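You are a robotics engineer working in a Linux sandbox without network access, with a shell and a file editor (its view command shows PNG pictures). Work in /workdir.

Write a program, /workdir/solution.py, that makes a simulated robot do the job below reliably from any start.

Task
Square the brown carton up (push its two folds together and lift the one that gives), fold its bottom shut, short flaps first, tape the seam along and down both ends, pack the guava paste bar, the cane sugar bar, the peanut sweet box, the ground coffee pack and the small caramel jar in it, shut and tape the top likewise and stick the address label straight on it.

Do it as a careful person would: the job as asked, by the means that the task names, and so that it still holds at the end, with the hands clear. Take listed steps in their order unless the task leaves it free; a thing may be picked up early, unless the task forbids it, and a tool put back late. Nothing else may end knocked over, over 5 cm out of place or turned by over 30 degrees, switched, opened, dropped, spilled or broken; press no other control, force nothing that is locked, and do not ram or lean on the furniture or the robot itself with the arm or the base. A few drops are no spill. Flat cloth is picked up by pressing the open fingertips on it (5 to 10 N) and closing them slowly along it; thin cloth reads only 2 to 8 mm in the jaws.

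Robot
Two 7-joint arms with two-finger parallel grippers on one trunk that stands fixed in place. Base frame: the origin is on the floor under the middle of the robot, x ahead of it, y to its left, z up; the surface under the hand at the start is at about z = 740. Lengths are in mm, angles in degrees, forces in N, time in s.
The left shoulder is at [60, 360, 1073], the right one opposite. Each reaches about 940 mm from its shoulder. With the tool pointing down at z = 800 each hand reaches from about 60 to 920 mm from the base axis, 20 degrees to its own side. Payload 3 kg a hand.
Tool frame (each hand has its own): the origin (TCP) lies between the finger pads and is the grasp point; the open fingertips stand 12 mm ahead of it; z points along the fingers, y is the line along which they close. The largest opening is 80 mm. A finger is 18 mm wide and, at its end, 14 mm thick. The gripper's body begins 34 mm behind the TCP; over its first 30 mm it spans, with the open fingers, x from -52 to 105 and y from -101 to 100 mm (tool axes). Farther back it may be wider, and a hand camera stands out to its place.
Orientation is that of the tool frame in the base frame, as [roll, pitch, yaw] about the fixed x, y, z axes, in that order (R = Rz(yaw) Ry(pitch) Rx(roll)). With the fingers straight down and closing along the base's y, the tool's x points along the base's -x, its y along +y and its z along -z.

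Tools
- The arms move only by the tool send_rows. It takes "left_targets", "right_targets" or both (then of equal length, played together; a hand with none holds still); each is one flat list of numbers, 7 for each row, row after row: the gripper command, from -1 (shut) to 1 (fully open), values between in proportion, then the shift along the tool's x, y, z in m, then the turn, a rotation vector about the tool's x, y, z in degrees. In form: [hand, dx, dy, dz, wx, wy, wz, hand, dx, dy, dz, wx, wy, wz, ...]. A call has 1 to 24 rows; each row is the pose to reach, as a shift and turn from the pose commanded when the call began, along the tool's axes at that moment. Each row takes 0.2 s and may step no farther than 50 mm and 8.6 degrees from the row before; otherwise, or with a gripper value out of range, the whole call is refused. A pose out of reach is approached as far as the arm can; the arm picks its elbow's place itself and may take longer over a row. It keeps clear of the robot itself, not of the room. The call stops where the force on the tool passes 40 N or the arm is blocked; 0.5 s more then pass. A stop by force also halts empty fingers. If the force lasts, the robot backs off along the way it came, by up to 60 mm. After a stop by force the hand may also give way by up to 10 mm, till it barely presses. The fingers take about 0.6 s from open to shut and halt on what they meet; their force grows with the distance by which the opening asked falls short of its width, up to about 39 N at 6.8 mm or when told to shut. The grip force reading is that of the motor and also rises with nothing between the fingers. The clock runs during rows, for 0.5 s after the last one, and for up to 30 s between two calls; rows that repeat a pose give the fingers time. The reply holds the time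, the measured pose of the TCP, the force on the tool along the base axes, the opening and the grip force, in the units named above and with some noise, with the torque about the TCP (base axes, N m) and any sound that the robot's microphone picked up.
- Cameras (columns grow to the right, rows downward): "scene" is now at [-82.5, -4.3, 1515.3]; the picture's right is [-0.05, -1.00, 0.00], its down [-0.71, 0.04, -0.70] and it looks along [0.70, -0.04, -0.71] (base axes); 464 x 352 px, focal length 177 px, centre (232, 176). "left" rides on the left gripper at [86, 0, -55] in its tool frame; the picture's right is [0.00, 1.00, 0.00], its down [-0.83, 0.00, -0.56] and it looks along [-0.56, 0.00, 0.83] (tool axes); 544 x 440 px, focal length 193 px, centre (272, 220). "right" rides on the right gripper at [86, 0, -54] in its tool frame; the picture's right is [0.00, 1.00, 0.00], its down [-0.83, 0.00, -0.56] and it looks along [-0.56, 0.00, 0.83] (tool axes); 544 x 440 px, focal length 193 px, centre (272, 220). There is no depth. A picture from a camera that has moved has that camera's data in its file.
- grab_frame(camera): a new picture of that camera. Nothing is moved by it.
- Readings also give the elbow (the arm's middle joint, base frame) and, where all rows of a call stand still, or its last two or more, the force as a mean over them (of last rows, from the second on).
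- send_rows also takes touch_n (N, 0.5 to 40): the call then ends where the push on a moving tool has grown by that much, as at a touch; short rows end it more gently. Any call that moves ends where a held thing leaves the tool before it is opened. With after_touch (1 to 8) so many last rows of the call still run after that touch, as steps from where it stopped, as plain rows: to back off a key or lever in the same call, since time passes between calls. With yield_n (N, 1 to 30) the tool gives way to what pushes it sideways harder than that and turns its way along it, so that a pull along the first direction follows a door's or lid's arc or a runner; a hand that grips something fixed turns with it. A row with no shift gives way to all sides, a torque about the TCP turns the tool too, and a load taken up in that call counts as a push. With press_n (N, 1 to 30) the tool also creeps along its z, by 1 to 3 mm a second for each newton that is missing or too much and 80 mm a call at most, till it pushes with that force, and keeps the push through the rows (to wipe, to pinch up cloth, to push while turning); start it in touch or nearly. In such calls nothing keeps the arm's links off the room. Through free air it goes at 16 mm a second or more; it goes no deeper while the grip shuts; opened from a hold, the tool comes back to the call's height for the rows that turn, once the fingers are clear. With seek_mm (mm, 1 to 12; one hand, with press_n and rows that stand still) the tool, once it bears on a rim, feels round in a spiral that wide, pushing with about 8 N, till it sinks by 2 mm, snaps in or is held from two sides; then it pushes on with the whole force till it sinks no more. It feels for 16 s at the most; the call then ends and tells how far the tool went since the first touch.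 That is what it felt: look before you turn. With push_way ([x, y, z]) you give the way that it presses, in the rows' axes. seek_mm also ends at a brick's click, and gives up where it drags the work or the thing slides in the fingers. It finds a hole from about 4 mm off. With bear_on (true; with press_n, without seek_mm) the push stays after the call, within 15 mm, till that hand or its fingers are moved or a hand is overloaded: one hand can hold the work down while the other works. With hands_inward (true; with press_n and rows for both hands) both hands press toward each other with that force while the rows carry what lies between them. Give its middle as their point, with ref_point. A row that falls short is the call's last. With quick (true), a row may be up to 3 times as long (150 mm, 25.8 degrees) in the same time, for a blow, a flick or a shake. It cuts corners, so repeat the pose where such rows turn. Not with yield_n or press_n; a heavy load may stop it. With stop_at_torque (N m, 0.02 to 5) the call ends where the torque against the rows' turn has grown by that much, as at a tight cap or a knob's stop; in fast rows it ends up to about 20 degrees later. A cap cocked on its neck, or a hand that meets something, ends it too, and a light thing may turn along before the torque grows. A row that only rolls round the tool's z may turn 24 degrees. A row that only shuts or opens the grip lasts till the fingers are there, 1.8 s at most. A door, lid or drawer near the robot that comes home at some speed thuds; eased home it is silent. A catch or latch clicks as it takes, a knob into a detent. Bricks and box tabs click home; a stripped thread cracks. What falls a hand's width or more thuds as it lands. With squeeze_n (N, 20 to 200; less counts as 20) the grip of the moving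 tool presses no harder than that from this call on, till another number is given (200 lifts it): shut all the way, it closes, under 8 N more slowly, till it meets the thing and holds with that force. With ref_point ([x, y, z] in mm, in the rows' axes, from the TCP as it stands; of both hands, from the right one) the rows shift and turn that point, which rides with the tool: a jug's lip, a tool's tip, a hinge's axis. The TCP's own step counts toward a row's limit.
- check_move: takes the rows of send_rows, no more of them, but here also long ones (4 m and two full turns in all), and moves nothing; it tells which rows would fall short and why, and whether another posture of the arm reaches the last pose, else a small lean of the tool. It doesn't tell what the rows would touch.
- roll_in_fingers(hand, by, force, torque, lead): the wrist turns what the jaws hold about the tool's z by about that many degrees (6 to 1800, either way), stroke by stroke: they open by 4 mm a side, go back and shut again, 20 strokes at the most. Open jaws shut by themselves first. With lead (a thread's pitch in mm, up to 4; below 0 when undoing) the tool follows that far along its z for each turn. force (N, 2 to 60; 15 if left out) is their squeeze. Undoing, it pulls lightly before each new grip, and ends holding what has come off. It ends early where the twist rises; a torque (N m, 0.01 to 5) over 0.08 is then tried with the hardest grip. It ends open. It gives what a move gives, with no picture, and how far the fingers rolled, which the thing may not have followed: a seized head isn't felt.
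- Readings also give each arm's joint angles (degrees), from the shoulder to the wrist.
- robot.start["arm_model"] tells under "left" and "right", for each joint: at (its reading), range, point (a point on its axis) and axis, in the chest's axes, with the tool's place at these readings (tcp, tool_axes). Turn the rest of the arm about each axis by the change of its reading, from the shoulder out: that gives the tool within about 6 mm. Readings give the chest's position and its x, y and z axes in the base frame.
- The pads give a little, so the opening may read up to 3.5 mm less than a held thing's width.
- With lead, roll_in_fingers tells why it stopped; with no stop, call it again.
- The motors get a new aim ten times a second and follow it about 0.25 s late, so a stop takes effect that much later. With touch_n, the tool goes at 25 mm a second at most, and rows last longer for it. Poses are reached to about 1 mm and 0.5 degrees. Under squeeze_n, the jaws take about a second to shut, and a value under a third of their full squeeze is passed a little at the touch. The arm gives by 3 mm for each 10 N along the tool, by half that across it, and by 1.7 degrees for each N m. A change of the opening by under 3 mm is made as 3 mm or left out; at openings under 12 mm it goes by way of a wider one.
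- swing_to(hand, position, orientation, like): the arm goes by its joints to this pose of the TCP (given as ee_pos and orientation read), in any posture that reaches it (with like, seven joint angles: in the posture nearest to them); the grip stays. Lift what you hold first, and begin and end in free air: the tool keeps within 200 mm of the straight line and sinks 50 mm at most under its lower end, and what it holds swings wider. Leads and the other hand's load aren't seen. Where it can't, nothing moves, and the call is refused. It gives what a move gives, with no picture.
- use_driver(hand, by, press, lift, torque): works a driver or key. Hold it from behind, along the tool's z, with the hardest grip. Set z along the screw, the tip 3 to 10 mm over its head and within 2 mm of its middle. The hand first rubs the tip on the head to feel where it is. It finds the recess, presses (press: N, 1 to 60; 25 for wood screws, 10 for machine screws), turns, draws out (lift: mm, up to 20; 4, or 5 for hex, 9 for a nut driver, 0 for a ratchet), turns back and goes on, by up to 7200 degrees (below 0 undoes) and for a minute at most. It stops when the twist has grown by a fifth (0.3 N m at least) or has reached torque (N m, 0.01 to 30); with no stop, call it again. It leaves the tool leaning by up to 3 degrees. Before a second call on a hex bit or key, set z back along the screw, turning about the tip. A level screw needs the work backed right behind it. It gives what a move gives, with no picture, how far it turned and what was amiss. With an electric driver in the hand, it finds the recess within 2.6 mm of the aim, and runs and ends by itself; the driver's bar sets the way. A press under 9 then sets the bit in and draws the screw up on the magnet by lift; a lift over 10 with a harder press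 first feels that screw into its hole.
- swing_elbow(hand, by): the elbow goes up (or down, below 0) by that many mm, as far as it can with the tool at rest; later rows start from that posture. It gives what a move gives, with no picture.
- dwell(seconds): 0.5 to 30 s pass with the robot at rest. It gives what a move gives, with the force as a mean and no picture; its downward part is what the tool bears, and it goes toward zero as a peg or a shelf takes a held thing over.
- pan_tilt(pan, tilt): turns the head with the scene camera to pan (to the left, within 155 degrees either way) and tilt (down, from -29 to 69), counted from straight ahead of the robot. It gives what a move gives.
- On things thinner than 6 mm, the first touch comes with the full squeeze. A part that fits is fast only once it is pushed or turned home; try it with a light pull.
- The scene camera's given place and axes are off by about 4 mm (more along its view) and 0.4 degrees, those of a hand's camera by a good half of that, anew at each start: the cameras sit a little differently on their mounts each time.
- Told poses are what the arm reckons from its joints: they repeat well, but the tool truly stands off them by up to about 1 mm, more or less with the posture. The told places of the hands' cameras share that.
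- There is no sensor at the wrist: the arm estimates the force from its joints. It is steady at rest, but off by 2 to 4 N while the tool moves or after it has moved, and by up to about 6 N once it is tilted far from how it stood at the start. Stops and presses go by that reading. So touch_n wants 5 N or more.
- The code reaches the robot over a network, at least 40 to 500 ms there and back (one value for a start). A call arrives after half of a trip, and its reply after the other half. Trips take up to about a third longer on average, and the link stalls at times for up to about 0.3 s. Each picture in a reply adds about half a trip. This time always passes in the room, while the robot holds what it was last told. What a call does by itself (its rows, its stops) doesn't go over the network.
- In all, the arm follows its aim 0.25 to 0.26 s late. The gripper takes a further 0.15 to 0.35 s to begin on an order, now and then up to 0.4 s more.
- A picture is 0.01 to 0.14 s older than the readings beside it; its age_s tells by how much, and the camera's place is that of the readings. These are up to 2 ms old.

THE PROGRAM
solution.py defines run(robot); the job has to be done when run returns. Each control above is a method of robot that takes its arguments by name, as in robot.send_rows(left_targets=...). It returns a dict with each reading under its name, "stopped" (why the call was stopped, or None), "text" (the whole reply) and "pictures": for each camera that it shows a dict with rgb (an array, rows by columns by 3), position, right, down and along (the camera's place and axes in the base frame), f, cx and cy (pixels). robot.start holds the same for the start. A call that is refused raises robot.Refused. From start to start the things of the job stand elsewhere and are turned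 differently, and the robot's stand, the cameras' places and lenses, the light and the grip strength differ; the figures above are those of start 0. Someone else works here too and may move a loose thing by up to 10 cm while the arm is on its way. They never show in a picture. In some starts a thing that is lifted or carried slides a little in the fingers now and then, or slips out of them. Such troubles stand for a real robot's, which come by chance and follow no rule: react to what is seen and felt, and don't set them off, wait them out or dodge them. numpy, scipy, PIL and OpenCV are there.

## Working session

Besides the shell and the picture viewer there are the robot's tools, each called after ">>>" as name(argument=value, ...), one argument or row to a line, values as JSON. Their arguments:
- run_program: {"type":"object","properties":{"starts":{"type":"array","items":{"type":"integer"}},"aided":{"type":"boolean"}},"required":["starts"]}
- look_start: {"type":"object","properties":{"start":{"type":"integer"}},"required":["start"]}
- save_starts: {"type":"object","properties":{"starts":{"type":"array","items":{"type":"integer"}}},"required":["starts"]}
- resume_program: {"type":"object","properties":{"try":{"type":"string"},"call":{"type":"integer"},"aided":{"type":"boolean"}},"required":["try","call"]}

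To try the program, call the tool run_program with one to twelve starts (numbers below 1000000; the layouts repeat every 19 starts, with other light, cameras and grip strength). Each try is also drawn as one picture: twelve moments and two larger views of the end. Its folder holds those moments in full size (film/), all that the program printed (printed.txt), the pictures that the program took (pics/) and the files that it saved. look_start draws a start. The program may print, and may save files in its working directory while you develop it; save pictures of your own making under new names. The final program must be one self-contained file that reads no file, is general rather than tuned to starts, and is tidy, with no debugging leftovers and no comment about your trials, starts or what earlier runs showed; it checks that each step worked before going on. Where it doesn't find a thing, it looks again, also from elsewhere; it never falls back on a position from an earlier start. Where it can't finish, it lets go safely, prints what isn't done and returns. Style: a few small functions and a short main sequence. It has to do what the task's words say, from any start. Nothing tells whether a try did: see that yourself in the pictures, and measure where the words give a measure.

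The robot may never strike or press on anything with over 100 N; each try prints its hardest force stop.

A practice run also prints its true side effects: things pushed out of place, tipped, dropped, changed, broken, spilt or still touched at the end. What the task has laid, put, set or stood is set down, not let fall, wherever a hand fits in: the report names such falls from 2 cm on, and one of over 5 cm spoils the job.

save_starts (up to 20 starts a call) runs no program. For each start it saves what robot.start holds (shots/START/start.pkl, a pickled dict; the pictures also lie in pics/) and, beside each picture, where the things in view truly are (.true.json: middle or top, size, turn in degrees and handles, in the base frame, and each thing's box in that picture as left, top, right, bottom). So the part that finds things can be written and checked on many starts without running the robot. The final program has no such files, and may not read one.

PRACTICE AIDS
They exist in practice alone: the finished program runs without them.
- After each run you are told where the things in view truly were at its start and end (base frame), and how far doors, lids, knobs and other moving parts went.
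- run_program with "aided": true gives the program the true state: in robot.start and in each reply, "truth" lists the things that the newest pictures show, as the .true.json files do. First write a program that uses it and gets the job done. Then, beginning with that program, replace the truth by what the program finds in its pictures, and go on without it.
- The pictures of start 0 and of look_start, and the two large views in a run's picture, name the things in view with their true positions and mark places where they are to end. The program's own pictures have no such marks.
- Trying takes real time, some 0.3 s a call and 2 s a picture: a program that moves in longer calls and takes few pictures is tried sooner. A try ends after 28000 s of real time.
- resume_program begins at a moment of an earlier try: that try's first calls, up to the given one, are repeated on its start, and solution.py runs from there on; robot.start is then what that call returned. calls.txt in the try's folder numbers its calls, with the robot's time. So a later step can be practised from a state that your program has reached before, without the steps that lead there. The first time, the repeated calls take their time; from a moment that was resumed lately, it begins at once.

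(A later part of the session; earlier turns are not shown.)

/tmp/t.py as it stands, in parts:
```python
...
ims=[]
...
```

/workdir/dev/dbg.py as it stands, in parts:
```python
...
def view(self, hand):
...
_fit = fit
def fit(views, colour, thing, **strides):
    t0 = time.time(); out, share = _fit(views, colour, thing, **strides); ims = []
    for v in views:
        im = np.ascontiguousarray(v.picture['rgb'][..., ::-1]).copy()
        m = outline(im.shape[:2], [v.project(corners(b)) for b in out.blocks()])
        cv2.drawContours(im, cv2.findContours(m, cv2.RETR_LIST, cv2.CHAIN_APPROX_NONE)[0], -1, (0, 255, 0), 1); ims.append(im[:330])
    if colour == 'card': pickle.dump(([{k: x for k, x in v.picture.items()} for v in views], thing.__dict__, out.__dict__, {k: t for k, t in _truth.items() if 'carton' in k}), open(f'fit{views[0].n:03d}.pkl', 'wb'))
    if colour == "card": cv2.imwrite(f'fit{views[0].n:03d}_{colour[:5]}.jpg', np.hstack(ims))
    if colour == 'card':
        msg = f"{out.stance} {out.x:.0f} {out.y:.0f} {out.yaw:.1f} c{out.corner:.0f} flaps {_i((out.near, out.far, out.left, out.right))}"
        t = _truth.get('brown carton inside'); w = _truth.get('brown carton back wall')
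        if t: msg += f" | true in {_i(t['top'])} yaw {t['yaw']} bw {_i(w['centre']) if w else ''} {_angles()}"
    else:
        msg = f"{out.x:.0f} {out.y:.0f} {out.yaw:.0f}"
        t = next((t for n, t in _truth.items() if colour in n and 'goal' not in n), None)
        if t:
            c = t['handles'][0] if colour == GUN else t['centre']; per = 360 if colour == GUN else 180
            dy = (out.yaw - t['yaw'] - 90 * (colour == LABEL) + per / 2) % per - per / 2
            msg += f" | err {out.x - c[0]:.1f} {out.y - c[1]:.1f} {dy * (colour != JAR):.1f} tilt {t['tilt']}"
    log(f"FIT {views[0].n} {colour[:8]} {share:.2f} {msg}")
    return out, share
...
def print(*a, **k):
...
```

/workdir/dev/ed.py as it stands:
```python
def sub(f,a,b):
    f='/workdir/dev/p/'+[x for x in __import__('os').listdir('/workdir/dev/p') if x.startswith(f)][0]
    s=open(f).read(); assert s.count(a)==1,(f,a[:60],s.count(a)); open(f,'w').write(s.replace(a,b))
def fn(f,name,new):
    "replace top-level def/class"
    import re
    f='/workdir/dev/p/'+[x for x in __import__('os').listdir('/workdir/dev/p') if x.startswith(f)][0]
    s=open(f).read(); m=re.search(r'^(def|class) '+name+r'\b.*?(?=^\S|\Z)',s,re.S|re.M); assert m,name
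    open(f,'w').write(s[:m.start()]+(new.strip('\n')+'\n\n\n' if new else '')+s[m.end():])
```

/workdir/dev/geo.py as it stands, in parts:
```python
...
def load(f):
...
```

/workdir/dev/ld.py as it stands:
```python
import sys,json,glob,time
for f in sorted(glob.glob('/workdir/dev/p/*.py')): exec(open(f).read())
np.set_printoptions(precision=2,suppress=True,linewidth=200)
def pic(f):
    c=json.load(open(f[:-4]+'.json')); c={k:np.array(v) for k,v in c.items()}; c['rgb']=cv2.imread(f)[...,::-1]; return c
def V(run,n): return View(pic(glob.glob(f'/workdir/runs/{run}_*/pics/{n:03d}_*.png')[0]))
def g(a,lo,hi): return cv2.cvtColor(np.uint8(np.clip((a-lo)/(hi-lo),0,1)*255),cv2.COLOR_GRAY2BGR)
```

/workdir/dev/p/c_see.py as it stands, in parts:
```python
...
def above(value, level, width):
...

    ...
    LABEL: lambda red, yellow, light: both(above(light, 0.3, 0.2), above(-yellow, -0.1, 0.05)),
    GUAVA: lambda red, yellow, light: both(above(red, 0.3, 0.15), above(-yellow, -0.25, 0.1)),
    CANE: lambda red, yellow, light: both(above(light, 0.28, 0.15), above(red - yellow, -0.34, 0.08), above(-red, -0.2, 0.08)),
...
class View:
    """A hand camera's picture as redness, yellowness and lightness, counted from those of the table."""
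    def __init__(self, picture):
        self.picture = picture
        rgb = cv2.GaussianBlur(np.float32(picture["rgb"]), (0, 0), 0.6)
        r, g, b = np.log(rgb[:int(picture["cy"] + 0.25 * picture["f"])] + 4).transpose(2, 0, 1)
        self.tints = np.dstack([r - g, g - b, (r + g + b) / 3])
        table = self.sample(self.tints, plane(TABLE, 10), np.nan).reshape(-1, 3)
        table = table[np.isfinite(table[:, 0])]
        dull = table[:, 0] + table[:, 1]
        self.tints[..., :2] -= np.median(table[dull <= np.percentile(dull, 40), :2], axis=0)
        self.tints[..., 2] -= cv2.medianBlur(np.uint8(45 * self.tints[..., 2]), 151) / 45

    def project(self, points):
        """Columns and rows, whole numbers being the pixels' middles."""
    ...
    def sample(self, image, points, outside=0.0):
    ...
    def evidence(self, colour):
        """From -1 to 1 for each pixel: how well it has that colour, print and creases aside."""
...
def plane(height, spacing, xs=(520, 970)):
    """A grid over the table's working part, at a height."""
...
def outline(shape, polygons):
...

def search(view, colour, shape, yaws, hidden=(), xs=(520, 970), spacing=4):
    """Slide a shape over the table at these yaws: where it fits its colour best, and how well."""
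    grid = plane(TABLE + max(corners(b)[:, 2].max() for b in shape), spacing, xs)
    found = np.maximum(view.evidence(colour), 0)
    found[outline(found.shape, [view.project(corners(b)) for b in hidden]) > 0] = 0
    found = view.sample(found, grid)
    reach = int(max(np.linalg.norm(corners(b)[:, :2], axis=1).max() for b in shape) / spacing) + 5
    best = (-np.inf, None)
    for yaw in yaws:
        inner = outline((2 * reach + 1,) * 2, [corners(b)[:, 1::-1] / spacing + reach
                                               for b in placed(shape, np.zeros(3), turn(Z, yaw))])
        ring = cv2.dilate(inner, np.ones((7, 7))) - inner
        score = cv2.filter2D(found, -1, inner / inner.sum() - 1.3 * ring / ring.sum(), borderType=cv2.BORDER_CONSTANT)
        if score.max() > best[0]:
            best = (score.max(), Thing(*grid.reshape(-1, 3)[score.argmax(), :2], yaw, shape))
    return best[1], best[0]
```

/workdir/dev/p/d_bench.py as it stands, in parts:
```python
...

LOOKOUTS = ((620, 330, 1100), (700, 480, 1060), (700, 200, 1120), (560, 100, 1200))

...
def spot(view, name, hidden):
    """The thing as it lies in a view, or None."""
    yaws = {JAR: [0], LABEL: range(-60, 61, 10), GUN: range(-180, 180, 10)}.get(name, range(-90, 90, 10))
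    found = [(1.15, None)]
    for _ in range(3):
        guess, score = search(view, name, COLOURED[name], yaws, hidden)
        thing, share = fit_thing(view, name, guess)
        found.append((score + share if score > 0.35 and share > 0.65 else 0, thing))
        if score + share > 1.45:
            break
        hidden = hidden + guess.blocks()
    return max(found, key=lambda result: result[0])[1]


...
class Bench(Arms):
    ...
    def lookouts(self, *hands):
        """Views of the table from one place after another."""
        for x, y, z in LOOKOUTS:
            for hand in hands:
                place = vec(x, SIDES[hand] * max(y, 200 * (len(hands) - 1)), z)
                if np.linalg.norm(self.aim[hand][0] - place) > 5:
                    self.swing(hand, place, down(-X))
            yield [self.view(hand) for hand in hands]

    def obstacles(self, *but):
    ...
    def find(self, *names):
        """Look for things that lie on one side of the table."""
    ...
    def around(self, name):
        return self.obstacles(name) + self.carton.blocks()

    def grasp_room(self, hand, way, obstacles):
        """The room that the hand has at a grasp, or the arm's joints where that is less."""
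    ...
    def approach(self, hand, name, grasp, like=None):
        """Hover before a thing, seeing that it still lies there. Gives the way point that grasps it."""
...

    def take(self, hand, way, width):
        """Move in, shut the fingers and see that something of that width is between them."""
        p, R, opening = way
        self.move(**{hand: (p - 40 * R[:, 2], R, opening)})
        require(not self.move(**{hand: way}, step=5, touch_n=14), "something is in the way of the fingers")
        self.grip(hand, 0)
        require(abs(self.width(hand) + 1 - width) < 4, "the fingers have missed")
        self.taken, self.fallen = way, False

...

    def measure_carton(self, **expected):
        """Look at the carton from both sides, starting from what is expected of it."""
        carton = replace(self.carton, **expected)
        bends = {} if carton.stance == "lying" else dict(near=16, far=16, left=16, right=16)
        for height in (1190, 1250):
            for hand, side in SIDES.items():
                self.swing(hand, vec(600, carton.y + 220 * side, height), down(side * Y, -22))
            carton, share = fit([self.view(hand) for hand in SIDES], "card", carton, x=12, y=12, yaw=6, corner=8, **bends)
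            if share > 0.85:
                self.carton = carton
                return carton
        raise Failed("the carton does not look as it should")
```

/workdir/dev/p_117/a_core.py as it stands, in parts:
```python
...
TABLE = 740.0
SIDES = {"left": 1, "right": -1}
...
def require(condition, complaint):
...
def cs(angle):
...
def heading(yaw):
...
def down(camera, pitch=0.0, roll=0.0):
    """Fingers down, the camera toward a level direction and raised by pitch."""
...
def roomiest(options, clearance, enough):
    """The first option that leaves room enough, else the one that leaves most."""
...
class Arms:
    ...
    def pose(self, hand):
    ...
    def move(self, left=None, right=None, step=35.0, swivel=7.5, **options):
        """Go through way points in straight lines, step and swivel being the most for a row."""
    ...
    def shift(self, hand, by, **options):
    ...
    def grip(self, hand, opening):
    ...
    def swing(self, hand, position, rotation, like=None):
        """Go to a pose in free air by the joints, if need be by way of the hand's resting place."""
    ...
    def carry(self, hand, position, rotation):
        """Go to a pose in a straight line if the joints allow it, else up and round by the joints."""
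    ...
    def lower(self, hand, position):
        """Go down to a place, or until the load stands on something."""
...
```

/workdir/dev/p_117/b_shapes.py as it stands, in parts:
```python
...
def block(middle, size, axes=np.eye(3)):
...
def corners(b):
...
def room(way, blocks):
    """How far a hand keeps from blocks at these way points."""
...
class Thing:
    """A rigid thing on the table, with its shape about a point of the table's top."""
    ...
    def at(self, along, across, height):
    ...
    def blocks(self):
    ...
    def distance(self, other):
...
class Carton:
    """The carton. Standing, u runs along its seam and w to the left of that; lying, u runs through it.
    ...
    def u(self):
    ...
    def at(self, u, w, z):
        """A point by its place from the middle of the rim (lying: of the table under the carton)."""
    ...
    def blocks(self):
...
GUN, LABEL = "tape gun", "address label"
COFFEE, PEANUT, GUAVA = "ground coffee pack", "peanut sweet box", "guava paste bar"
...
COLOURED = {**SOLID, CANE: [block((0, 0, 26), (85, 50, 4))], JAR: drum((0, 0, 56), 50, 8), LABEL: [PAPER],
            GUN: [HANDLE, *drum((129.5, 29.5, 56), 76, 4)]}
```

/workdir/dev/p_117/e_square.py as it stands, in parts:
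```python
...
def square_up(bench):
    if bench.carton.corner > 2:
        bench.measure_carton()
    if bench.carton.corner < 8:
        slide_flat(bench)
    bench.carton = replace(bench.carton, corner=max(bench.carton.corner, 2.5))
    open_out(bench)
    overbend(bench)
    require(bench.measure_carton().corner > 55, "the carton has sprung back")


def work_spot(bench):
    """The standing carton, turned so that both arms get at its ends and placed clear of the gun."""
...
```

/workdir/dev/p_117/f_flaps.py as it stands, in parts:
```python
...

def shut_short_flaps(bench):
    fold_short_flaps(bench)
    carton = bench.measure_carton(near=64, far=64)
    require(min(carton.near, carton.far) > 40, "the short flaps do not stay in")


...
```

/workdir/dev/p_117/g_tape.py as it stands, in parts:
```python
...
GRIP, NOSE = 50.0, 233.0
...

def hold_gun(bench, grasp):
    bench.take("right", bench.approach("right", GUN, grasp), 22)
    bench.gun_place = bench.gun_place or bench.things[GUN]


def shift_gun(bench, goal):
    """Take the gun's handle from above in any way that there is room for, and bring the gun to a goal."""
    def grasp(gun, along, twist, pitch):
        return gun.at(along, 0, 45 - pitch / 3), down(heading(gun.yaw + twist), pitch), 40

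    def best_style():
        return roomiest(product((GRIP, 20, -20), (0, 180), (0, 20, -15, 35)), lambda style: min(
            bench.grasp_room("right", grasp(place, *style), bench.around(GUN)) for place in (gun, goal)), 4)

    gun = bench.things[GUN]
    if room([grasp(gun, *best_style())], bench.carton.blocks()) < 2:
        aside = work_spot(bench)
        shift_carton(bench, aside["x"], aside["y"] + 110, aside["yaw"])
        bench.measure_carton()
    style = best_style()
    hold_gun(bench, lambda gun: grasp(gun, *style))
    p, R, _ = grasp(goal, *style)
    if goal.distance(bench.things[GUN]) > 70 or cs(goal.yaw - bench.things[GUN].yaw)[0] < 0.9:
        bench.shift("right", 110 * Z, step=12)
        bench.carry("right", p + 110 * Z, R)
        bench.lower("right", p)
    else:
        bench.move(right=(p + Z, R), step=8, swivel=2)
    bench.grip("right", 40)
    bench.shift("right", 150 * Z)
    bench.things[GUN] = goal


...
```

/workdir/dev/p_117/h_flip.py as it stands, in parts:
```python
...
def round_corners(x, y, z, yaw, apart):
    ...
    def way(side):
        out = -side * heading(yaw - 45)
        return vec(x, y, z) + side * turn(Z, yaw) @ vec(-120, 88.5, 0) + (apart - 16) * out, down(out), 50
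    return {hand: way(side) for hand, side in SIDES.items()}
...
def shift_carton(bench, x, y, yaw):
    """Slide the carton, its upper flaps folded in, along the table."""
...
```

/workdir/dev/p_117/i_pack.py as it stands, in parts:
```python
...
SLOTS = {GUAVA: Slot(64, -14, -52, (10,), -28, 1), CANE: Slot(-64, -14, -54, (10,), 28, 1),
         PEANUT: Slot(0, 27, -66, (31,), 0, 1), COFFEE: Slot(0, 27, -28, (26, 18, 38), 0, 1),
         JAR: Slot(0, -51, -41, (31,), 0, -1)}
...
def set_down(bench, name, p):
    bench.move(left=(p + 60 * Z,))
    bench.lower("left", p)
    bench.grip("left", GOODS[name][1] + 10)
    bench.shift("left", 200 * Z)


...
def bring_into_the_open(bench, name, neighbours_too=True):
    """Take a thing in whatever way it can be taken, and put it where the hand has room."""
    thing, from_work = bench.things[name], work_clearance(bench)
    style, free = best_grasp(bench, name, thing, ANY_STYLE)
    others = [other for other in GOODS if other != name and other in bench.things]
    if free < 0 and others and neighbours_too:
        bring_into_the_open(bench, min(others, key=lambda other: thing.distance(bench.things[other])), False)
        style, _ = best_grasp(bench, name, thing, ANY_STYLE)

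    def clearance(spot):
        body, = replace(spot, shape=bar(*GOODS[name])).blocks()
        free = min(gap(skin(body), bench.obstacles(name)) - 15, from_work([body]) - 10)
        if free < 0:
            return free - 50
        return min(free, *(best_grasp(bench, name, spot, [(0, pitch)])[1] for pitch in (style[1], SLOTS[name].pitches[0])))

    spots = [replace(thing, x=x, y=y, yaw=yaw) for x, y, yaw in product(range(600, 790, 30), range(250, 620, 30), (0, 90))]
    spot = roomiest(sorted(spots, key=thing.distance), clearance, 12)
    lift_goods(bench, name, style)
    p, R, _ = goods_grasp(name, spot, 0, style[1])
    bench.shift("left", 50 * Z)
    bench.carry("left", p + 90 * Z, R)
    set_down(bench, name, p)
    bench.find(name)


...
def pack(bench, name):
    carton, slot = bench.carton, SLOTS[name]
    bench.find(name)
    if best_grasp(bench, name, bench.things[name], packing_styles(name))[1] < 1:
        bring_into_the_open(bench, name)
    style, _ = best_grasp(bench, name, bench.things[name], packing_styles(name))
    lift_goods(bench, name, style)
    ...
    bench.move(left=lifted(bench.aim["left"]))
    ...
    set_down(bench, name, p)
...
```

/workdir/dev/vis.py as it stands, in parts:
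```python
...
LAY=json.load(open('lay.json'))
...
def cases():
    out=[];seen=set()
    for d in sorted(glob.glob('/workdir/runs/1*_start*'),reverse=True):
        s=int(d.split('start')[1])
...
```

View /tmp/u.png

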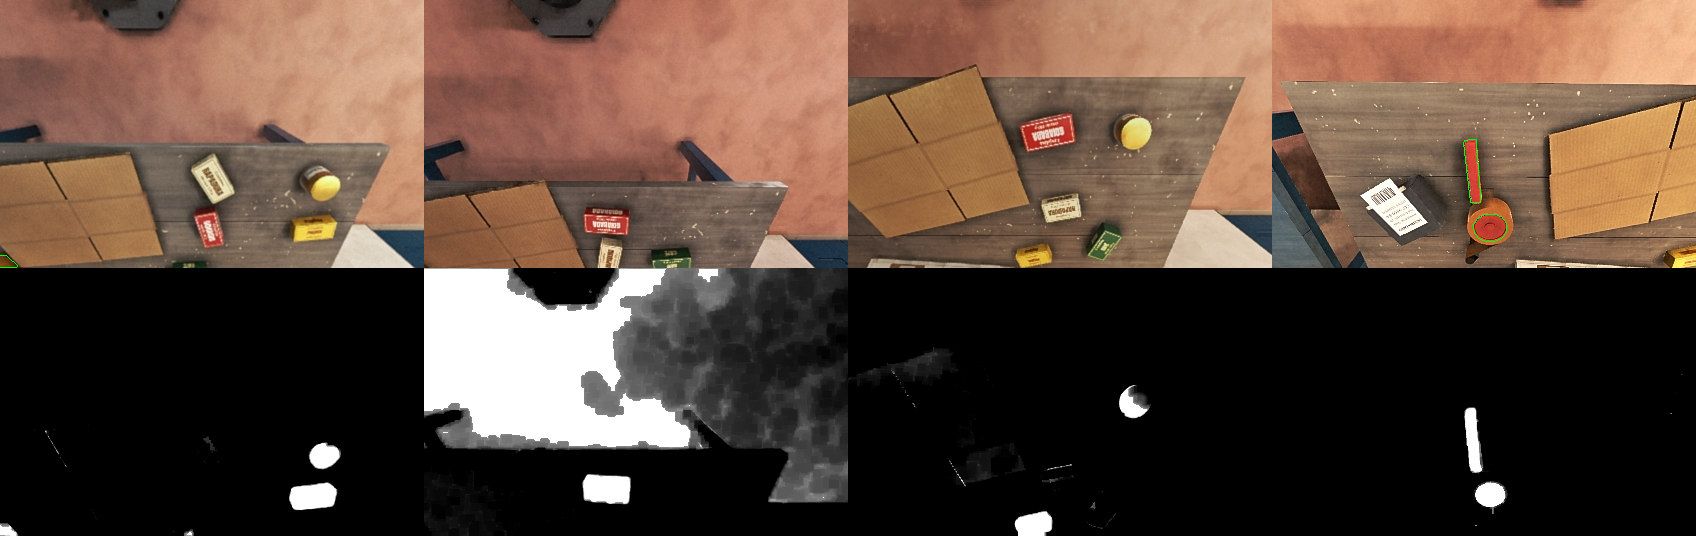

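```bash
cd /workdir/dev; cp /tmp/t.py t20.py; python3 t20.py
```

```text
(no output)
```

View /tmp/u.png

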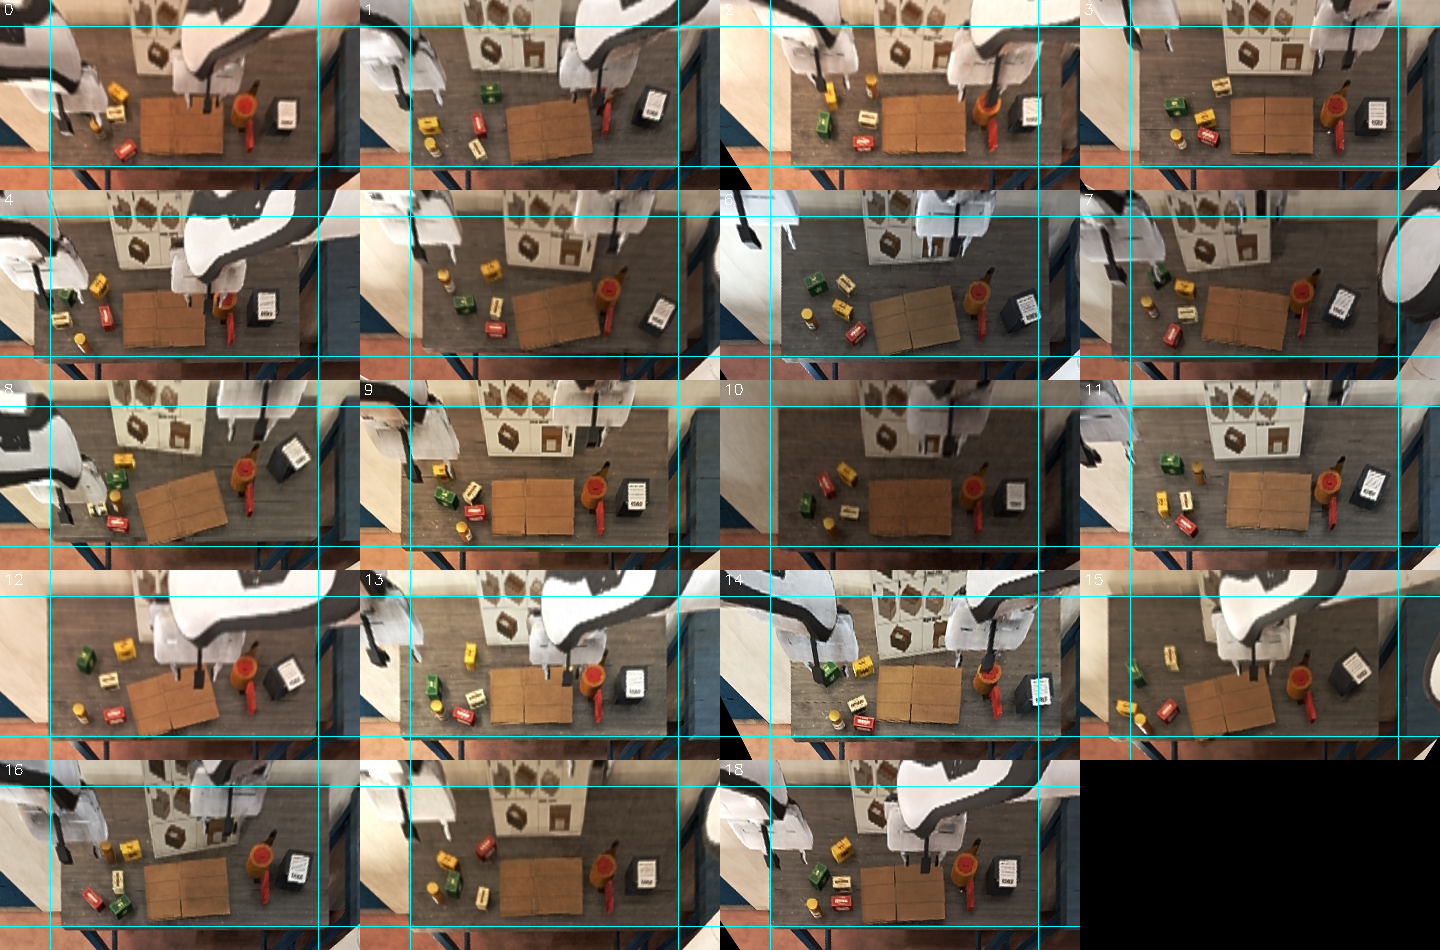

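```bash
cd /workdir/dev; python3 - <<'E'
from ed import sub,fn
fn('c_','fit','''def fit(views, colour, *guesses, **strides):
    """Adjust the named fields of a thing until its outline covers its colour in all views.

    Of several guesses the first counts, unless a later one comes out clearly better.
    Gives the thing and the share of its outline that has the colour.
    """
    maps = [cv2.resize(view.evidence(colour), None, fx=2, fy=2) for view in views]

    def cover(thing):
        points = np.array([corners(b) for b in thing.blocks()])
        masks = [outline(image.shape, 2 * view.project(points) + 0.5) for view, image in zip(views, maps)]
        areas = [cv2.countNonZero(mask) for mask in masks]
        return Cover(sum(cv2.mean(image, mask)[0] * area for image, mask, area in zip(maps, masks, areas)),
                     sum(areas), thing)

    def climb(thing, scales):
        best = cover(thing)
        for scale in scales:
            for _ in range(12):
                before = best
                for (name, stride), sign in product(strides.items(), (scale, -scale)):
                    moved = replace(best.thing, **{name: getattr(best.thing, name) + sign * stride})
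                    best = max(best, cover(moved), key=lambda result: result.score)
                if best is before:
                    break
        return best

    rough = [climb(guess, (1, 1 / 2, 1 / 4)) for guess in guesses]
    best = max(rough, key=lambda result: result.score + 0.015 * result.area * (result is rough[0]))
    best = climb(best.thing, (1 / 8, 1 / 16, 1 / 32))
    return best.thing, (1 + best.score / max(best.area, 1)) / 2''')
sub('c_','''def fit(views''','''Cover = namedtuple("Cover", "score area thing")


def fit(views''')
s=open('p/c_see.py').read().rstrip('\n')+'''


def left_edge(view):
    """How far to the left the table's own colour goes."""
    strip = plane(TABLE, 8, (540, 900))
    tints = np.median(view.sample(view.tints, strip, 1.0), axis=0)
    other = (abs(tints) @ (1, 1, 0.4) > 0.22) & (strip[0, :, 1] > 400)
    return strip[0, other, 1].min(initial=720)
'''
open('p/c_see.py','w').write(s)
sub('c_','above(red, 0.3, 0.15), above(-yellow, -0.25, 0.1)','above(red, 0.48, 0.15), above(-yellow, -0.25, 0.1)')
sub('d_','''    def measure_carton(self, **expected):
        """Look at the carton from both sides, starting from what is expected of it."""
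        carton = replace(self.carton, **expected)
        bends = {} if carton.stance == "lying" else dict(near=16, far=16, left=16, right=16)
''','''    def measure_carton(self, turns=(), **expected):
        """Look at the carton from both sides, allowing that it has turned or that a flap has stayed behind."""
        carton = replace(self.carton, **expected)
        guesses = [carton, *(replace(carton, yaw=carton.yaw + angle) for angle in turns),
                   *(replace(carton, **{flap: getattr(self.carton, flap)}) for flap in expected
                     if expected[flap] * getattr(self.carton, flap) < -100)]
        bends = {} if carton.stance == "lying" else dict(near=16, far=16, left=16, right=16)
''')
sub('d_','''            carton, share = fit([self.view(hand) for hand in SIDES], "card", carton, x=12, y=12, yaw=6, corner=8, **bends)
            if share > 0.85:
                self.carton = carton
                return carton
''','''            seen, share = fit([self.view(hand) for hand in SIDES], "card", *guesses, x=12, y=12, yaw=6, corner=8, **bends)
            if share > 0.92:
                self.carton = seen
                return seen
''')
sub('k_','bench.measure_carton()\n            step','bench.measure_carton(turns=(-25, 25, -50, 50))\n            step')
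sub('h_','(apart - 16) * out, down(out), 50','(apart - 16) * out, down(out), 50 + 12 * (apart > 10)')
sub('i_','''    spots = [replace(thing, x=x, y=y, yaw=yaw) for x, y, yaw in product(range(600, 790, 30), range(250, 620, 30), (0, 90))]
''','''    edge = left_edge(*next(bench.lookouts("left")))
    spots = [replace(thing, x=x, y=y, yaw=yaw)
             for x, y, yaw in product(range(600, 790, 30), np.arange(250, edge - 65, 30), (0, 90))]
''')
sub('i_','''    bench.lower("left", p)
''','''    bench.lower("left", p)
    require(bench.pose("left")[0][2] < p[2] + 10, "something is under it")
''')
sub('i_','''    carton, slot = bench.carton, SLOTS[name]
    bench.find(name)''','''    carton, slot = bench.measure_carton(), SLOTS[name]
    bench.find(name)''')
sub('f_','''def shut_short_flaps(bench):
''','''def shut_short_flaps(bench):
    if bench.carton.stance == "upright":
        bench.measure_carton()
''')
s=open('dbg.py').read()
s=s.replace('def fit(views, colour, thing, **strides):\n    t0 = time.time(); out, share = _fit(views, colour, thing, **strides)','def fit(views, colour, thing, *more, **strides):\n    t0 = time.time(); out, share = _fit(views, colour, thing, *more, **strides)')
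open('dbg.py','w').write(s)
E
cat > t21.py <<'E'
from vis import *
for s,f in sorted(cases(),key=lambda c:c[0]%19):
    if 'left' in f: print(s%19,left_edge(View(pic(f))),end='; ')
print()
import pickle
for f,exp,turns in (('118_start113/fit319.pkl',dict(near=-52,far=-50),()),('118_start110/fit172.pkl',{},(-25,25,-50,50))):
    pics,g0,c,t=pickle.load(open('/workdir/runs/'+f,'rb')); c0=Carton(**g0); t0=time.time()
    G=[c0,*(replace(c0,**{k:v}) for k,v in exp.items()),*(replace(c0,yaw=c0.yaw+a) for a in turns)]
    print(fit([View(p) for p in pics],'card',*G,x=12,y=12,yaw=6,corner=8,near=16,far=16,left=16,right=16),time.time()-t0)
E
python3 t21.py | sed 's/np.float64//g'; python3 vis.py shots | grep guava; grep -h "^FIT.*card" ../runs/11[48]*/log.txt | awk '{print $4}' | sort | uniq -c | tr '\n' ';'
```

```text
1 656.0; 2 552.0; 3 608.0; 5 608.0; 5 600.0; 6 600.0; 7 720.0; 8 656.0; 8 656.0; 9 720.0; 10 600.0; 11 656.0; 12 656.0; 12 656.0; 14 552.0; 14 560.0; 14 552.0; 16 608.0; 18 648.0; 
(Carton(x=627.875, y=-11.125, yaw=(-40.3875), stance='upright', corner=91.5, near=-51.0, far=64, left=-54.0, right=-45.0), 0.9800401757912298) 0.9069392681121826
(Carton(x=653.375, y=(200.85888360782232), yaw=(21.136533016469336), stance='bottom up', corner=57.0, near=52.0, far=9.5, left=77.5, right=137.0), 0.8982233490445996) 2.7019946575164795
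guava 51 share [0.41 0.49 0.79] err50/max [2.5  5.04] bad [(111, 'r', 0.48, None), (104, 'r', 0.45, None), (102, 'r', 0.52, None), (101, 'r', 0.64, None), (3, 's', 0.57, None), (1019, 's', 0.44, None), (8, 's', 0.59, None), (5, 's', 0.57, None), (1000, 's', 0.59, None), (9, 's', 0.66, None), (1008, 's', 0.53, None), (1012, 's', 0.67, None), (11, 's', 0.63, None), (13, 's', 0.41, None), (14, 's', 0.59, None), (7, 's', 0.6, None), (0, 's', 0.63, None), (1018, 's', 0.52, None), (18, 's', 0.57, None), (16, 's', 0.49, None), (4, 's', 0.68, None), (1, 's', 0.47, None)]
      1 0.90;     10 0.96;     45 0.97;    114 0.98;     69 0.99;
```

```bash
cd /workdir/dev; cat > t21.py <<'E'
from vis import *
for s,f in cases()[::2]+[(112,'/workdir/runs/118_start112/pics/260_left.png')]:
    v=View(pic(f)); t=v.sample(v.tints,np.dstack([*np.meshgrid(np.arange(380,500,10.),np.arange(100,700,10.)),np.full((60,12),740.)]),np.nan).reshape(-1,3); t=t[np.isfinite(t[:,0])]
    t=t[t[:,0]>np.percentile(t[:,0],70)] if len(t) else np.zeros((1,3))
    tt=Thing(*(LAY[str(s%19)]['guava'] if '006' in f else (781,608,-91)),COLOURED[GUAVA]); m=binary_erosion(outline(v.tints.shape[:2],[v.project(corners(b)) for b in tt.blocks()]),iterations=1); q=v.tints[m]
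    q=q[q[:,0]>np.percentile(q[:,0],50)]
    print(s,'floor',np.median(t,0),'guava',np.percentile(q[:,0],[1,50]),np.median(q[:,1:],0))
E
python3 t21.py
```

```text
113 floor [0.29 0.03 0.01] guava [0.54 0.97] [ 0.06 -0.21]
111 floor [0.28 0.05 0.01] guava [0.38 0.56] [-0.01  0.03]
109 floor [0.27 0.06 0.02] guava [0.52 0.95] [ 0.03 -0.44]
107 floor [0.28 0.03 0.  ] guava [0.42 0.85] [ 0.02 -0.19]
106 floor [0.32 0.05 0.03] guava [0.57 0.86] [0.03 0.  ]
105 floor [0.3  0.03 0.05] guava [0.56 0.85] [ 0.05 -0.03]
104 floor [0.27 0.03 0.01] guava [0.3  0.61] [ 0.01 -0.13]
103 floor [0.27 0.02 0.  ] guava [0.47 0.84] [ 0.  -0.3]
102 floor [0.28 0.03 0.01] guava [0.37 0.6 ] [ 0.   -0.01]
98 floor [0.29 0.03 0.02] guava [0.48 0.73] [ 0.04 -0.18]
96 floor [ 0.29  0.03 -0.  ] guava [0.5  0.88] [ 0.02 -0.13]
101 floor [0.3  0.04 0.04] guava [0.46 0.74] [ 0.04 -0.03]
33 floor [0.27 0.04 0.01] guava [0.68 1.23] [ 0.05 -0.53]
27 floor [ 0.29  0.02 -0.  ] guava [0.53 0.93] [ 0.04 -0.36]
12 floor [0.27 0.04 0.01] guava [0.45 0.84] [ 0.01 -0.19]
24 floor [ 0.25  0.04 -0.  ] guava [0.57 0.97] [ 0.03 -0.34]
5 floor [0.3  0.03 0.03] guava [0.5  0.78] [ 0.06 -0.03]
21 floor [0.31 0.03 0.04] guava [0.74 1.15] [ 0.09 -0.41]
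14 floor [0.28 0.03 0.03] guava [0.53 0.88] [ 0.01 -0.39]Traceback (most recent call last):
  File "/workdir/dev/t21.py", line 3, in <module>
    v=View(pic(f)); t=v.sample(v.tints,np.dstack([*np.meshgrid(np.arange(380,500,10.),np.arange(100,700,10.)),np.full((60,12),740.)]),np.nan).reshape(-1,3); t=t[np.isfinite(t[:,0])]
           ~~~^^^
  File "/workdir/dev/ld.py", line 5, in pic
    c=json.load(open(f[:-4]+'.json')); c={k:np.array(v) for k,v in c.items()}; c['rgb']=cv2.imread(f)[...,::-1]; return c
                ~~~~^^^^^^^^^^^^^^^^
FileNotFoundError: [Errno 2] No such file or directory: '/workdir/runs/118_start112/pics/260_left.json'
```

```bash
cd /workdir/dev; python3 - <<'E'
from ed import sub,fn
sub('c_','above(red, 0.48, 0.15), above(-yellow, -0.25, 0.1)','above(red - 0.6 * surround(red), 0.3, 0.15), above(-yellow, -0.25, 0.1)')
sub('c_','''def is_yellow(''','''def surround(image):
    """The median over a wide patch about each pixel."""
    return cv2.medianBlur(np.uint8(np.clip(40 * image + 20.5, 0, 255)), 151) / 40 - 0.5


def is_yellow(''')
sub('c_','cv2.medianBlur(np.uint8(45 * self.tints[..., 2]), 151) / 45','surround(self.tints[..., 2])')
sub('i_','edge - 65','edge - 85')
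E
python3 vis.py shots | cut -c1-250; cat > t21.py <<'E'
from ld import *
import pickle
pics,g0,c,t=pickle.load(open('/workdir/runs/118_start110/fit172.pkl','rb')); print(g0)
V_=[View(p) for p in pics]; ims=[]
th,sh=fit(V_,'card',replace(Carton(**g0),x=610,y=79,yaw=-90),x=12,y=12,yaw=6,corner=8,near=16,far=16,left=16,right=16); print(th,sh)
for v in V_:
    ims.append(np.vstack([np.ascontiguousarray(v.picture['rgb'][:268,:,::-1]),g(v.evidence('card'),-1,1)]))
cv2.imwrite('/tmp/u.png',np.hstack(ims))
E
python3 t21.py | sed 's/np.float64//g'
```

```text
coffee 31 share [0.8  0.83 0.88] err50/max [2.1 4.3] bad []
peanut 24 share [0.94 0.95 0.97] err50/max [3.05 5.07] bad []
guava 51 share [0.68 0.85 0.94] err50/max [3.  4.6] bad []
cane 43 share [0.93 0.94 0.97] err50/max [2.8 4.7] bad []
jar 45 share [0.75 0.9  0.94] err50/max [2.1 5. ] bad []
gun 19 share [0.83 0.84 0.86] err50/max [ 4.2  43.02] bad [(111, 'r', 0.84, np.float64(59.2)), (107, 'r', 0.86, np.float64(43.5)), (12, 'r', 0.84, np.float64(42.9))]
label 17 share [0.98 0.99 1.  ] err50/max [2.5  4.64] bad []
{'x': 618.5, 'y': (40.73388360782232), 'yaw': (-43.050966983530664), 'stance': 'bottom up', 'corner': 91.25, 'near': 85.5, 'far': 82.0, 'left': 81.0, 'right': 85.0}
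Carton(x=628.0, y=92.875, yaw=-96, stance='bottom up', corner=102.25, near=58.0, far=86.5, left=97.0, right=87.5) 0.9729665275191786
```

View /tmp/u.png

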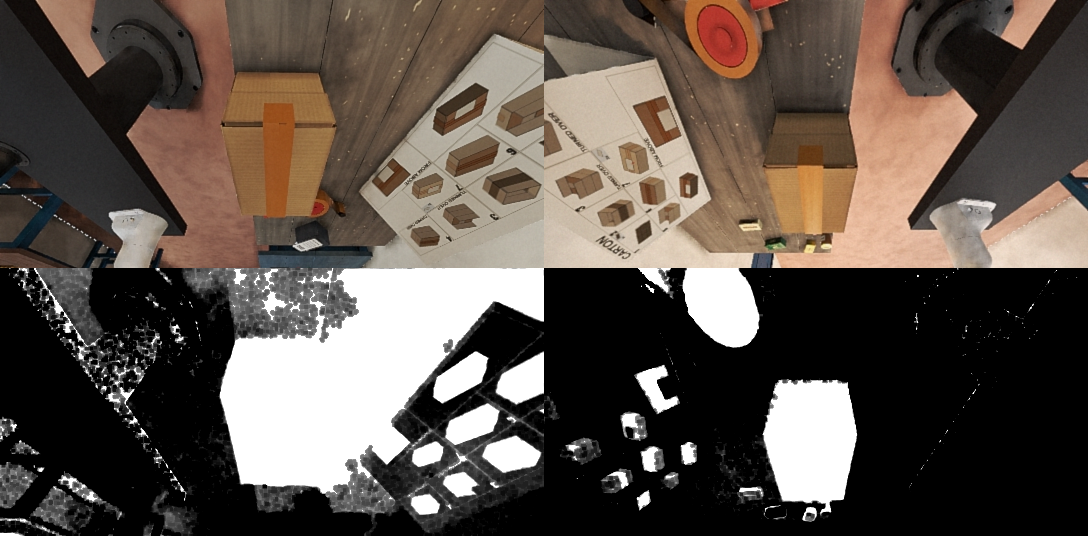

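```bash
cd /workdir/dev; cat > t22.py <<'E'
from ld import *
import pickle
from multiprocessing import Pool
def one(f):
    pics,g0,c,t=pickle.load(open(f,'rb')); out=[]
    if '118_start110/fit1' in f and int(f[-7:-4])>170: c=dict(c,x=610,y=79,yaw=-90,corner=90,near=90,far=90,left=90,right=90)
    C=Carton(**c)
    for k,p in enumerate(pics):
        v=View(p); sh=v.tints.shape[:2]; q=v.tints[...,1]-.35*v.tints[...,0]
        m=outline(sh,[v.project(corners(b)) for b in C.blocks()])
        tab=outline(sh,[v.project(corners(block((720,0,740),(390,1080,1))))]) if 0 else np.zeros(sh,np.uint8)
        px=np.int32(v.project(plane(740,3,(525,900)).reshape(-1,3)[abs(plane(740,3,(525,900)).reshape(-1,3)[:,1])<540]))
        px=px[(px[:,0]>=0)&(px[:,0]<sh[1])&(px[:,1]>=0)&(px[:,1]<sh[0])]; tab[px[:,1],px[:,0]]=1
        ring=(cv2.dilate(m,np.ones((41,41)))>0)&(cv2.dilate(m,np.ones((9,9)))==0)&(tab>0); inn=binary_erosion(m,iterations=3)
        if ring.sum()<50 or inn.sum()<50: continue
        alt=[]
        for xs,ym,lo,hi in (((520,880),540,0,40),((520,880),540,10,60),((520,880),540,0,100)):
            G=plane(740,10,xs); G=G[:,abs(G[0,:,1])<ym]; s=v.sample(v.tints,G,np.nan).reshape(-1,3); s=s[np.isfinite(s[:,0])]; d=s[:,0]+s[:,1]
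            r=np.median(s[(d>=np.percentile(d,lo))&(d<=np.percentile(d,hi))],0); alt.append(r[1]-.35*r[0])
        out.append((f[14:],k,C.stance,*np.percentile(q[ring],[50,85]),*np.percentile(q[inn],[10,50]),*alt))
    return out
if __name__=='__main__':
    F=[f for f in glob.glob('/workdir/runs/1[01]*/fit*.pkl') if int(f[14:17])>=105 and not ('start104' in f or 'start107' in f) or f.endswith('003.pkl')][::2]+['/workdir/runs/118_start110/fit172.pkl']
    R=sum(Pool(2).map(one,F),[]); pickle.dump(R,open('/tmp/r.pkl','wb'))
    for st in ('lying','bottom up','upright'):
        A=np.array([r[3:] for r in R if r[2]==st]); print(st,len(A))
        for name,ref in (('now',0),('a',A[:,4]),('b',A[:,5]),('c',A[:,6])):
            print('  ',name,'table85',np.percentile(A[:,1]-ref,[50,95,99,100]),'card10',np.percentile(A[:,2]-ref,[0,1,5,50]),'card50',np.percentile(A[:,3]-ref,[0,5,50]))
    print([(r[0],r[1],round(r[4],2)) for r in sorted(R,key=lambda r:-r[4])[:6]])
E
python3 t22.py | sed 's/np.float32//g'
```

```text
lying 146
   now table85 [0.05 0.11 0.23 0.58] card10 [0.13 0.14 0.14 0.19] card50 [0.15 0.16 0.23]
   a table85 [0.04 0.12 0.23 0.59] card10 [0.13 0.14 0.14 0.19] card50 [0.15 0.16 0.23]
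   b table85 [0.03 0.1  0.22 0.57] card10 [-0.01  0.04  0.13  0.18] card50 [0.04 0.15 0.21]
   c table85 [0.   0.09 0.21 0.52] card10 [-0.03 -0.02 -0.    0.14] card50 [-0.    0.04  0.18]
bottom up 282
   now table85 [0.04 0.07 0.11 0.16] card10 [-0.16 -0.05  0.09  0.14] card50 [-0.01  0.14  0.19]
   a table85 [0.02 0.05 0.07 0.16] card10 [-0.17 -0.06  0.08  0.13] card50 [-0.02  0.13  0.18]
   b table85 [0.   0.03 0.04 0.05] card10 [-0.18 -0.06 -0.01  0.08] card50 [-0.02  0.03  0.14]
   c table85 [-0.12 -0.    0.02  0.02] card10 [-0.18 -0.06 -0.04 -0.02] card50 [-0.02  0.    0.03]
upright 176
   now table85 [0.05 0.09 0.12 0.22] card10 [-0.08 -0.08 -0.06  0.14] card50 [0.13 0.16 0.19]
   a table85 [0.03 0.08 0.1  0.22] card10 [-0.08 -0.08 -0.07  0.12] card50 [0.13 0.15 0.18]
   b table85 [0.02 0.05 0.08 0.2 ] card10 [-0.1  -0.09 -0.08  0.1 ] card50 [0.03 0.06 0.16]
   c table85 [-0.06  0.03  0.03  0.11] card10 [-0.11 -0.1  -0.09 -0.  ] card50 [0.   0.02 0.07]
[('114_start106/fit003.pkl', 0, np.float64(0.58)), ('107_start33/fit094.pkl', 1, np.float64(0.24)), ('118_start109/fit239.pkl', 1, np.float64(0.22)), ('106_start5/fit003.pkl', 0, np.float64(0.22)), ('114_start102/fit024.pkl', 1, np.float64(0.21)), ('105_start14/fit039.pkl', 1, np.float64(0.17))]
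```

```bash
cd /workdir/dev; cat > t22.py <<'E'
from ld import *
import pickle
from multiprocessing import Pool
def one(f):
    pics,g0,c,t=pickle.load(open(f,'rb')); out=[]
    if '118_start110/fit1' in f and int(f[-7:-4])>170: c=dict(c,x=610,y=79,yaw=-90,corner=90,near=90,far=90,left=90,right=90)
    C=Carton(**c)
    for k,p in enumerate(pics):
        v=View(p); sh=v.tints.shape[:2]; q=v.tints[...,1]-.35*v.tints[...,0]
        m=outline(sh,[v.project(corners(b)) for b in C.blocks()]); tab=np.zeros(sh,np.uint8)
        G=plane(740,1.5,(525,900)).reshape(-1,3); px=np.int32(v.project(G[abs(G[:,1])<540]))
        px=px[(px[:,0]>=0)&(px[:,0]<sh[1])&(px[:,1]>=0)&(px[:,1]<sh[0])]; tab[px[:,1],px[:,0]]=1
        ring=(cv2.dilate(m,np.ones((31,31)))>0)&(cv2.dilate(m,np.ones((7,7)))==0)&(tab>0); inn=binary_erosion(m,iterations=2)&~binary_erosion(m,iterations=14)
        if ring.sum()<50 or inn.sum()<50: continue
        G=plane(740,10,(520,880)); G=G[:,abs(G[0,:,1])<540]; s=v.sample(v.tints,G,np.nan).reshape(-1,3); s=s[np.isfinite(s[:,0])]; d=s[:,0]+s[:,1]
        r=np.median(s[d<=np.percentile(d,40)],0); ref=r[1]-.35*r[0]; sq=s[:,1]-.35*s[:,0]; t=ref+.09
        for _ in range(4):
            if (sq>t).any() and (sq<=t).any(): t=(np.median(sq[sq>t])+np.median(sq[sq<=t]))/2
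        out.append((f[14:],k,C.stance,*[x for th in (.09,ref+.09,t,t-.01,t+.01) for x in ((q[ring]>th).mean(),(q[inn]<th).mean())],t-ref))
    return out
if __name__=='__main__':
    F=[f for f in glob.glob('/workdir/runs/1[01]*/fit*.pkl') if int(f[14:17])>=105 and not ('start104' in f or 'start107' in f) or f.endswith('003.pkl')][::2]+['/workdir/runs/118_start110/fit172.pkl']
    R=sum(Pool(2).map(one,F),[])
    for st in ('lying','bottom up','upright'):
        A=np.array([r[3:] for r in R if r[2]==st]); print(st,len(A),np.percentile(A[:,-1],[0,5,50,95,100]))
        for i,name in enumerate(('now','a','2means','-','+')):
            print('  ',name,'ring',np.percentile(A[:,2*i],[50,90,97,100]),'inner',np.percentile(A[:,2*i+1],[50,90,97,100]))
    print(R[-2][3:])
E
python3 t22.py | sed 's/np.float..//g'
```

```text
lying 146 [0.07 0.08 0.12 0.15 0.15]
   now ring [0.05 0.11 0.13 0.2 ] inner [0.01 0.04 0.05 0.07]
   a ring [0.05 0.12 0.13 0.2 ] inner [0.01 0.04 0.05 0.08]
   2means ring [0.04 0.11 0.12 0.19] inner [0.01 0.05 0.06 0.1 ]
   - ring [0.05 0.11 0.13 0.2 ] inner [0.01 0.04 0.05 0.07]
   + ring [0.04 0.1  0.12 0.18] inner [0.02 0.06 0.08 0.13]
bottom up 287 [0.04 0.06 0.09 0.16 0.27]
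   now ring [0.01 0.08 0.1  0.38] inner [0.03 0.1  1.   1.  ]
   a ring [0.01 0.08 0.09 0.19] inner [0.04 0.18 1.   1.  ]
   2means ring [0.01 0.08 0.09 0.19] inner [0.04 0.19 1.   1.  ]
   - ring [0.02 0.08 0.1  0.19] inner [0.03 0.1  1.   1.  ]
   + ring [0.01 0.07 0.09 0.19] inner [0.05 0.26 1.   1.  ]
upright 176 [0.06 0.07 0.09 0.14 0.15]
   now ring [0.06 0.11 0.15 0.24] inner [0.01 0.05 0.13 0.18]
   a ring [0.05 0.1  0.11 0.15] inner [0.02 0.07 0.14 0.27]
   2means ring [0.04 0.1  0.12 0.18] inner [0.02 0.07 0.17 0.27]
   - ring [0.05 0.11 0.14 0.21] inner [0.01 0.05 0.16 0.27]
   + ring [0.04 0.1  0.11 0.15] inner [0.03 0.09 0.19 0.28]
((0.3812611806797853), (0.001477728520160439), (0.059257602862254025), (0.004644289634789952), (0.04740608228980322), (0.030821194849060585), (0.05008944543828265), (0.023432552248258392), (0.04539355992844365), (0.04179860671310956), (0.14710604))
```

```bash
cd /workdir/dev; cat xp.py; python3 - <<'E'
from ed import sub,fn
sub('c_','''        table = self.sample(self.tints, plane(TABLE, 10), np.nan).reshape(-1, 3)
        table = table[np.isfinite(table[:, 0])]
''','''        for far, side in ((880, 540), (1220, 720)):
            table = self.sample(self.tints, plane(TABLE, 10, far, side), np.nan).reshape(-1, 3)
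            table = table[np.isfinite(table[:, 0])]
            if len(table) > 400:
                break
''')
fn('c_','plane','''def plane(height, spacing, far, side=720):
    """A grid over the table from its near edge on, at a height."""
    x, y = np.meshgrid(np.arange(520, far, spacing), np.arange(-side, side, spacing), indexing="ij")
    return np.dstack([x, y, np.full(x.shape, height)])''')
sub('c_','hidden=(), xs=(520, 970), spacing=4)','hidden=(), far=970, spacing=4)')
sub('c_','spacing, xs)','spacing, far)')
sub('c_','plane(TABLE, 8, (540, 900))','plane(TABLE, 8, 900)')
sub('d_','LOOKOUTS = ((620, 330, 1100), (700, 480, 1060), (700, 200, 1120), (560, 100, 1200))',
 '# Where to look from (y toward the hand\'s own side), how far to tilt the hand, and how far ahead to search.\nLOOKOUTS = ((620, 330, 1100, 0, 970), (700, 480, 1060, 0, 970), (800, 260, 1100, 12, 1200), (560, 100, 1200, 0, 970))'.replace(", and how far ahead to search","").replace(", 970)",")").replace(", 1200), (560","), (560").replace("own side), how","own side), and how"))
sub('d_','for x, y, z in LOOKOUTS:','for x, y, z, tilt in LOOKOUTS:')
sub('d_','self.swing(hand, place, down(-X))','self.swing(hand, place, down(-X, -tilt))')
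sub('d_','''search(view, name, COLOURED[name], yaws, hidden)''','''search(view, name, COLOURED[name], yaws, hidden, view.picture["position"][0] + 440)''')
sub('c_','far=970, spacing','far=970.0, spacing')
fn('g_','shift_gun','''def shift_gun(bench, goal):
    """Take the gun's handle from above in any way that there is room for, and bring the gun to a goal."""
    def grasp(gun, roll, along, twist, pitch):
        return gun.at(along, 0, 45 - (pitch + abs(roll)) / 3), down(heading(gun.yaw + twist), pitch, roll), 40 + abs(roll) / 2

    def clearance(style):
        return min(bench.grasp_room("right", way, bench.around(GUN)) for way in (grasp(gun, *style), grasp(goal, 0, *style[1:])))

    gun = bench.things[GUN]
    styles = list(product((0, 15, -15, 28, -28), (GRIP, 20, -20), (0, 180), (0, 20, -15, 35)))
    style = roomiest(styles, clearance, 4)
    if room([grasp(gun, *style)], bench.carton.blocks()) < 2:
        aside = work_spot(bench)
        shift_carton(bench, aside["x"], aside["y"] + 110, aside["yaw"])
        bench.measure_carton()
        style = roomiest(styles, clearance, 4)
    hold_gun(bench, lambda gun: grasp(gun, *style), 4 + abs(style[0]) / 2)
    p, R, _ = grasp(goal, 0, *style[1:])
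    if style[0] or goal.distance(bench.things[GUN]) > 70 or cs(goal.yaw - bench.things[GUN].yaw)[0] < 0.9:
        bench.shift("right", 110 * Z, step=12)
        bench.carry("right", p + 110 * Z, R)
        bench.lower("right", p)
    else:
        bench.move(right=(p + Z, R), step=8, swivel=2)
    bench.grip("right", 40)
    bench.shift("right", 150 * Z)
    bench.things[GUN] = goal''')
sub('g_','''def hold_gun(bench, grasp):
    bench.take("right", bench.approach("right", GUN, grasp), 22)''','''def hold_gun(bench, grasp, leeway=4):
    bench.take("right", bench.approach("right", GUN, grasp), 22, leeway)''')
sub('d_','def take(self, hand, way, width):','def take(self, hand, way, width, leeway=4):')
sub('d_','- width) < 4,','- width) < leeway,')
sub('d_','''        return self.obstacles(name) + self.carton.blocks()''','''        return self.obstacles(name) + self.carton.blocks() + [block((870, 0, TABLE - 58), (700, 1600, 100))]''')
E
grep -n "down(" p/a_core.py; python3 - <<'E'
exec(open('ld.py').read())
print(down(-X,-12)[:,2], down(-X,12)[:,2])
E
```

```text
#!/usr/bin/env python3
# xp.py NNN_start step file.py : dev build whose only step is experiment(bench) from file.py, with that step's saved state
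import subprocess,sys
subprocess.run(['./bld.py','dev',sys.argv[2],sys.argv[1],sys.argv[2]],check=True)
open('/workdir/solution.py','a').write('\n'+open(sys.argv[3]).read()+'\ndef run(robot):\n    experiment(Bench(robot))\n')
70:def down(camera, pitch=0.0, roll=0.0):
261:            go(RESTS[hand], down(-X))
288:            self.swing(hand, RESTS[hand], down(-X))
[ 0.21  0.   -0.98] [-0.21  0.   -0.98]
```

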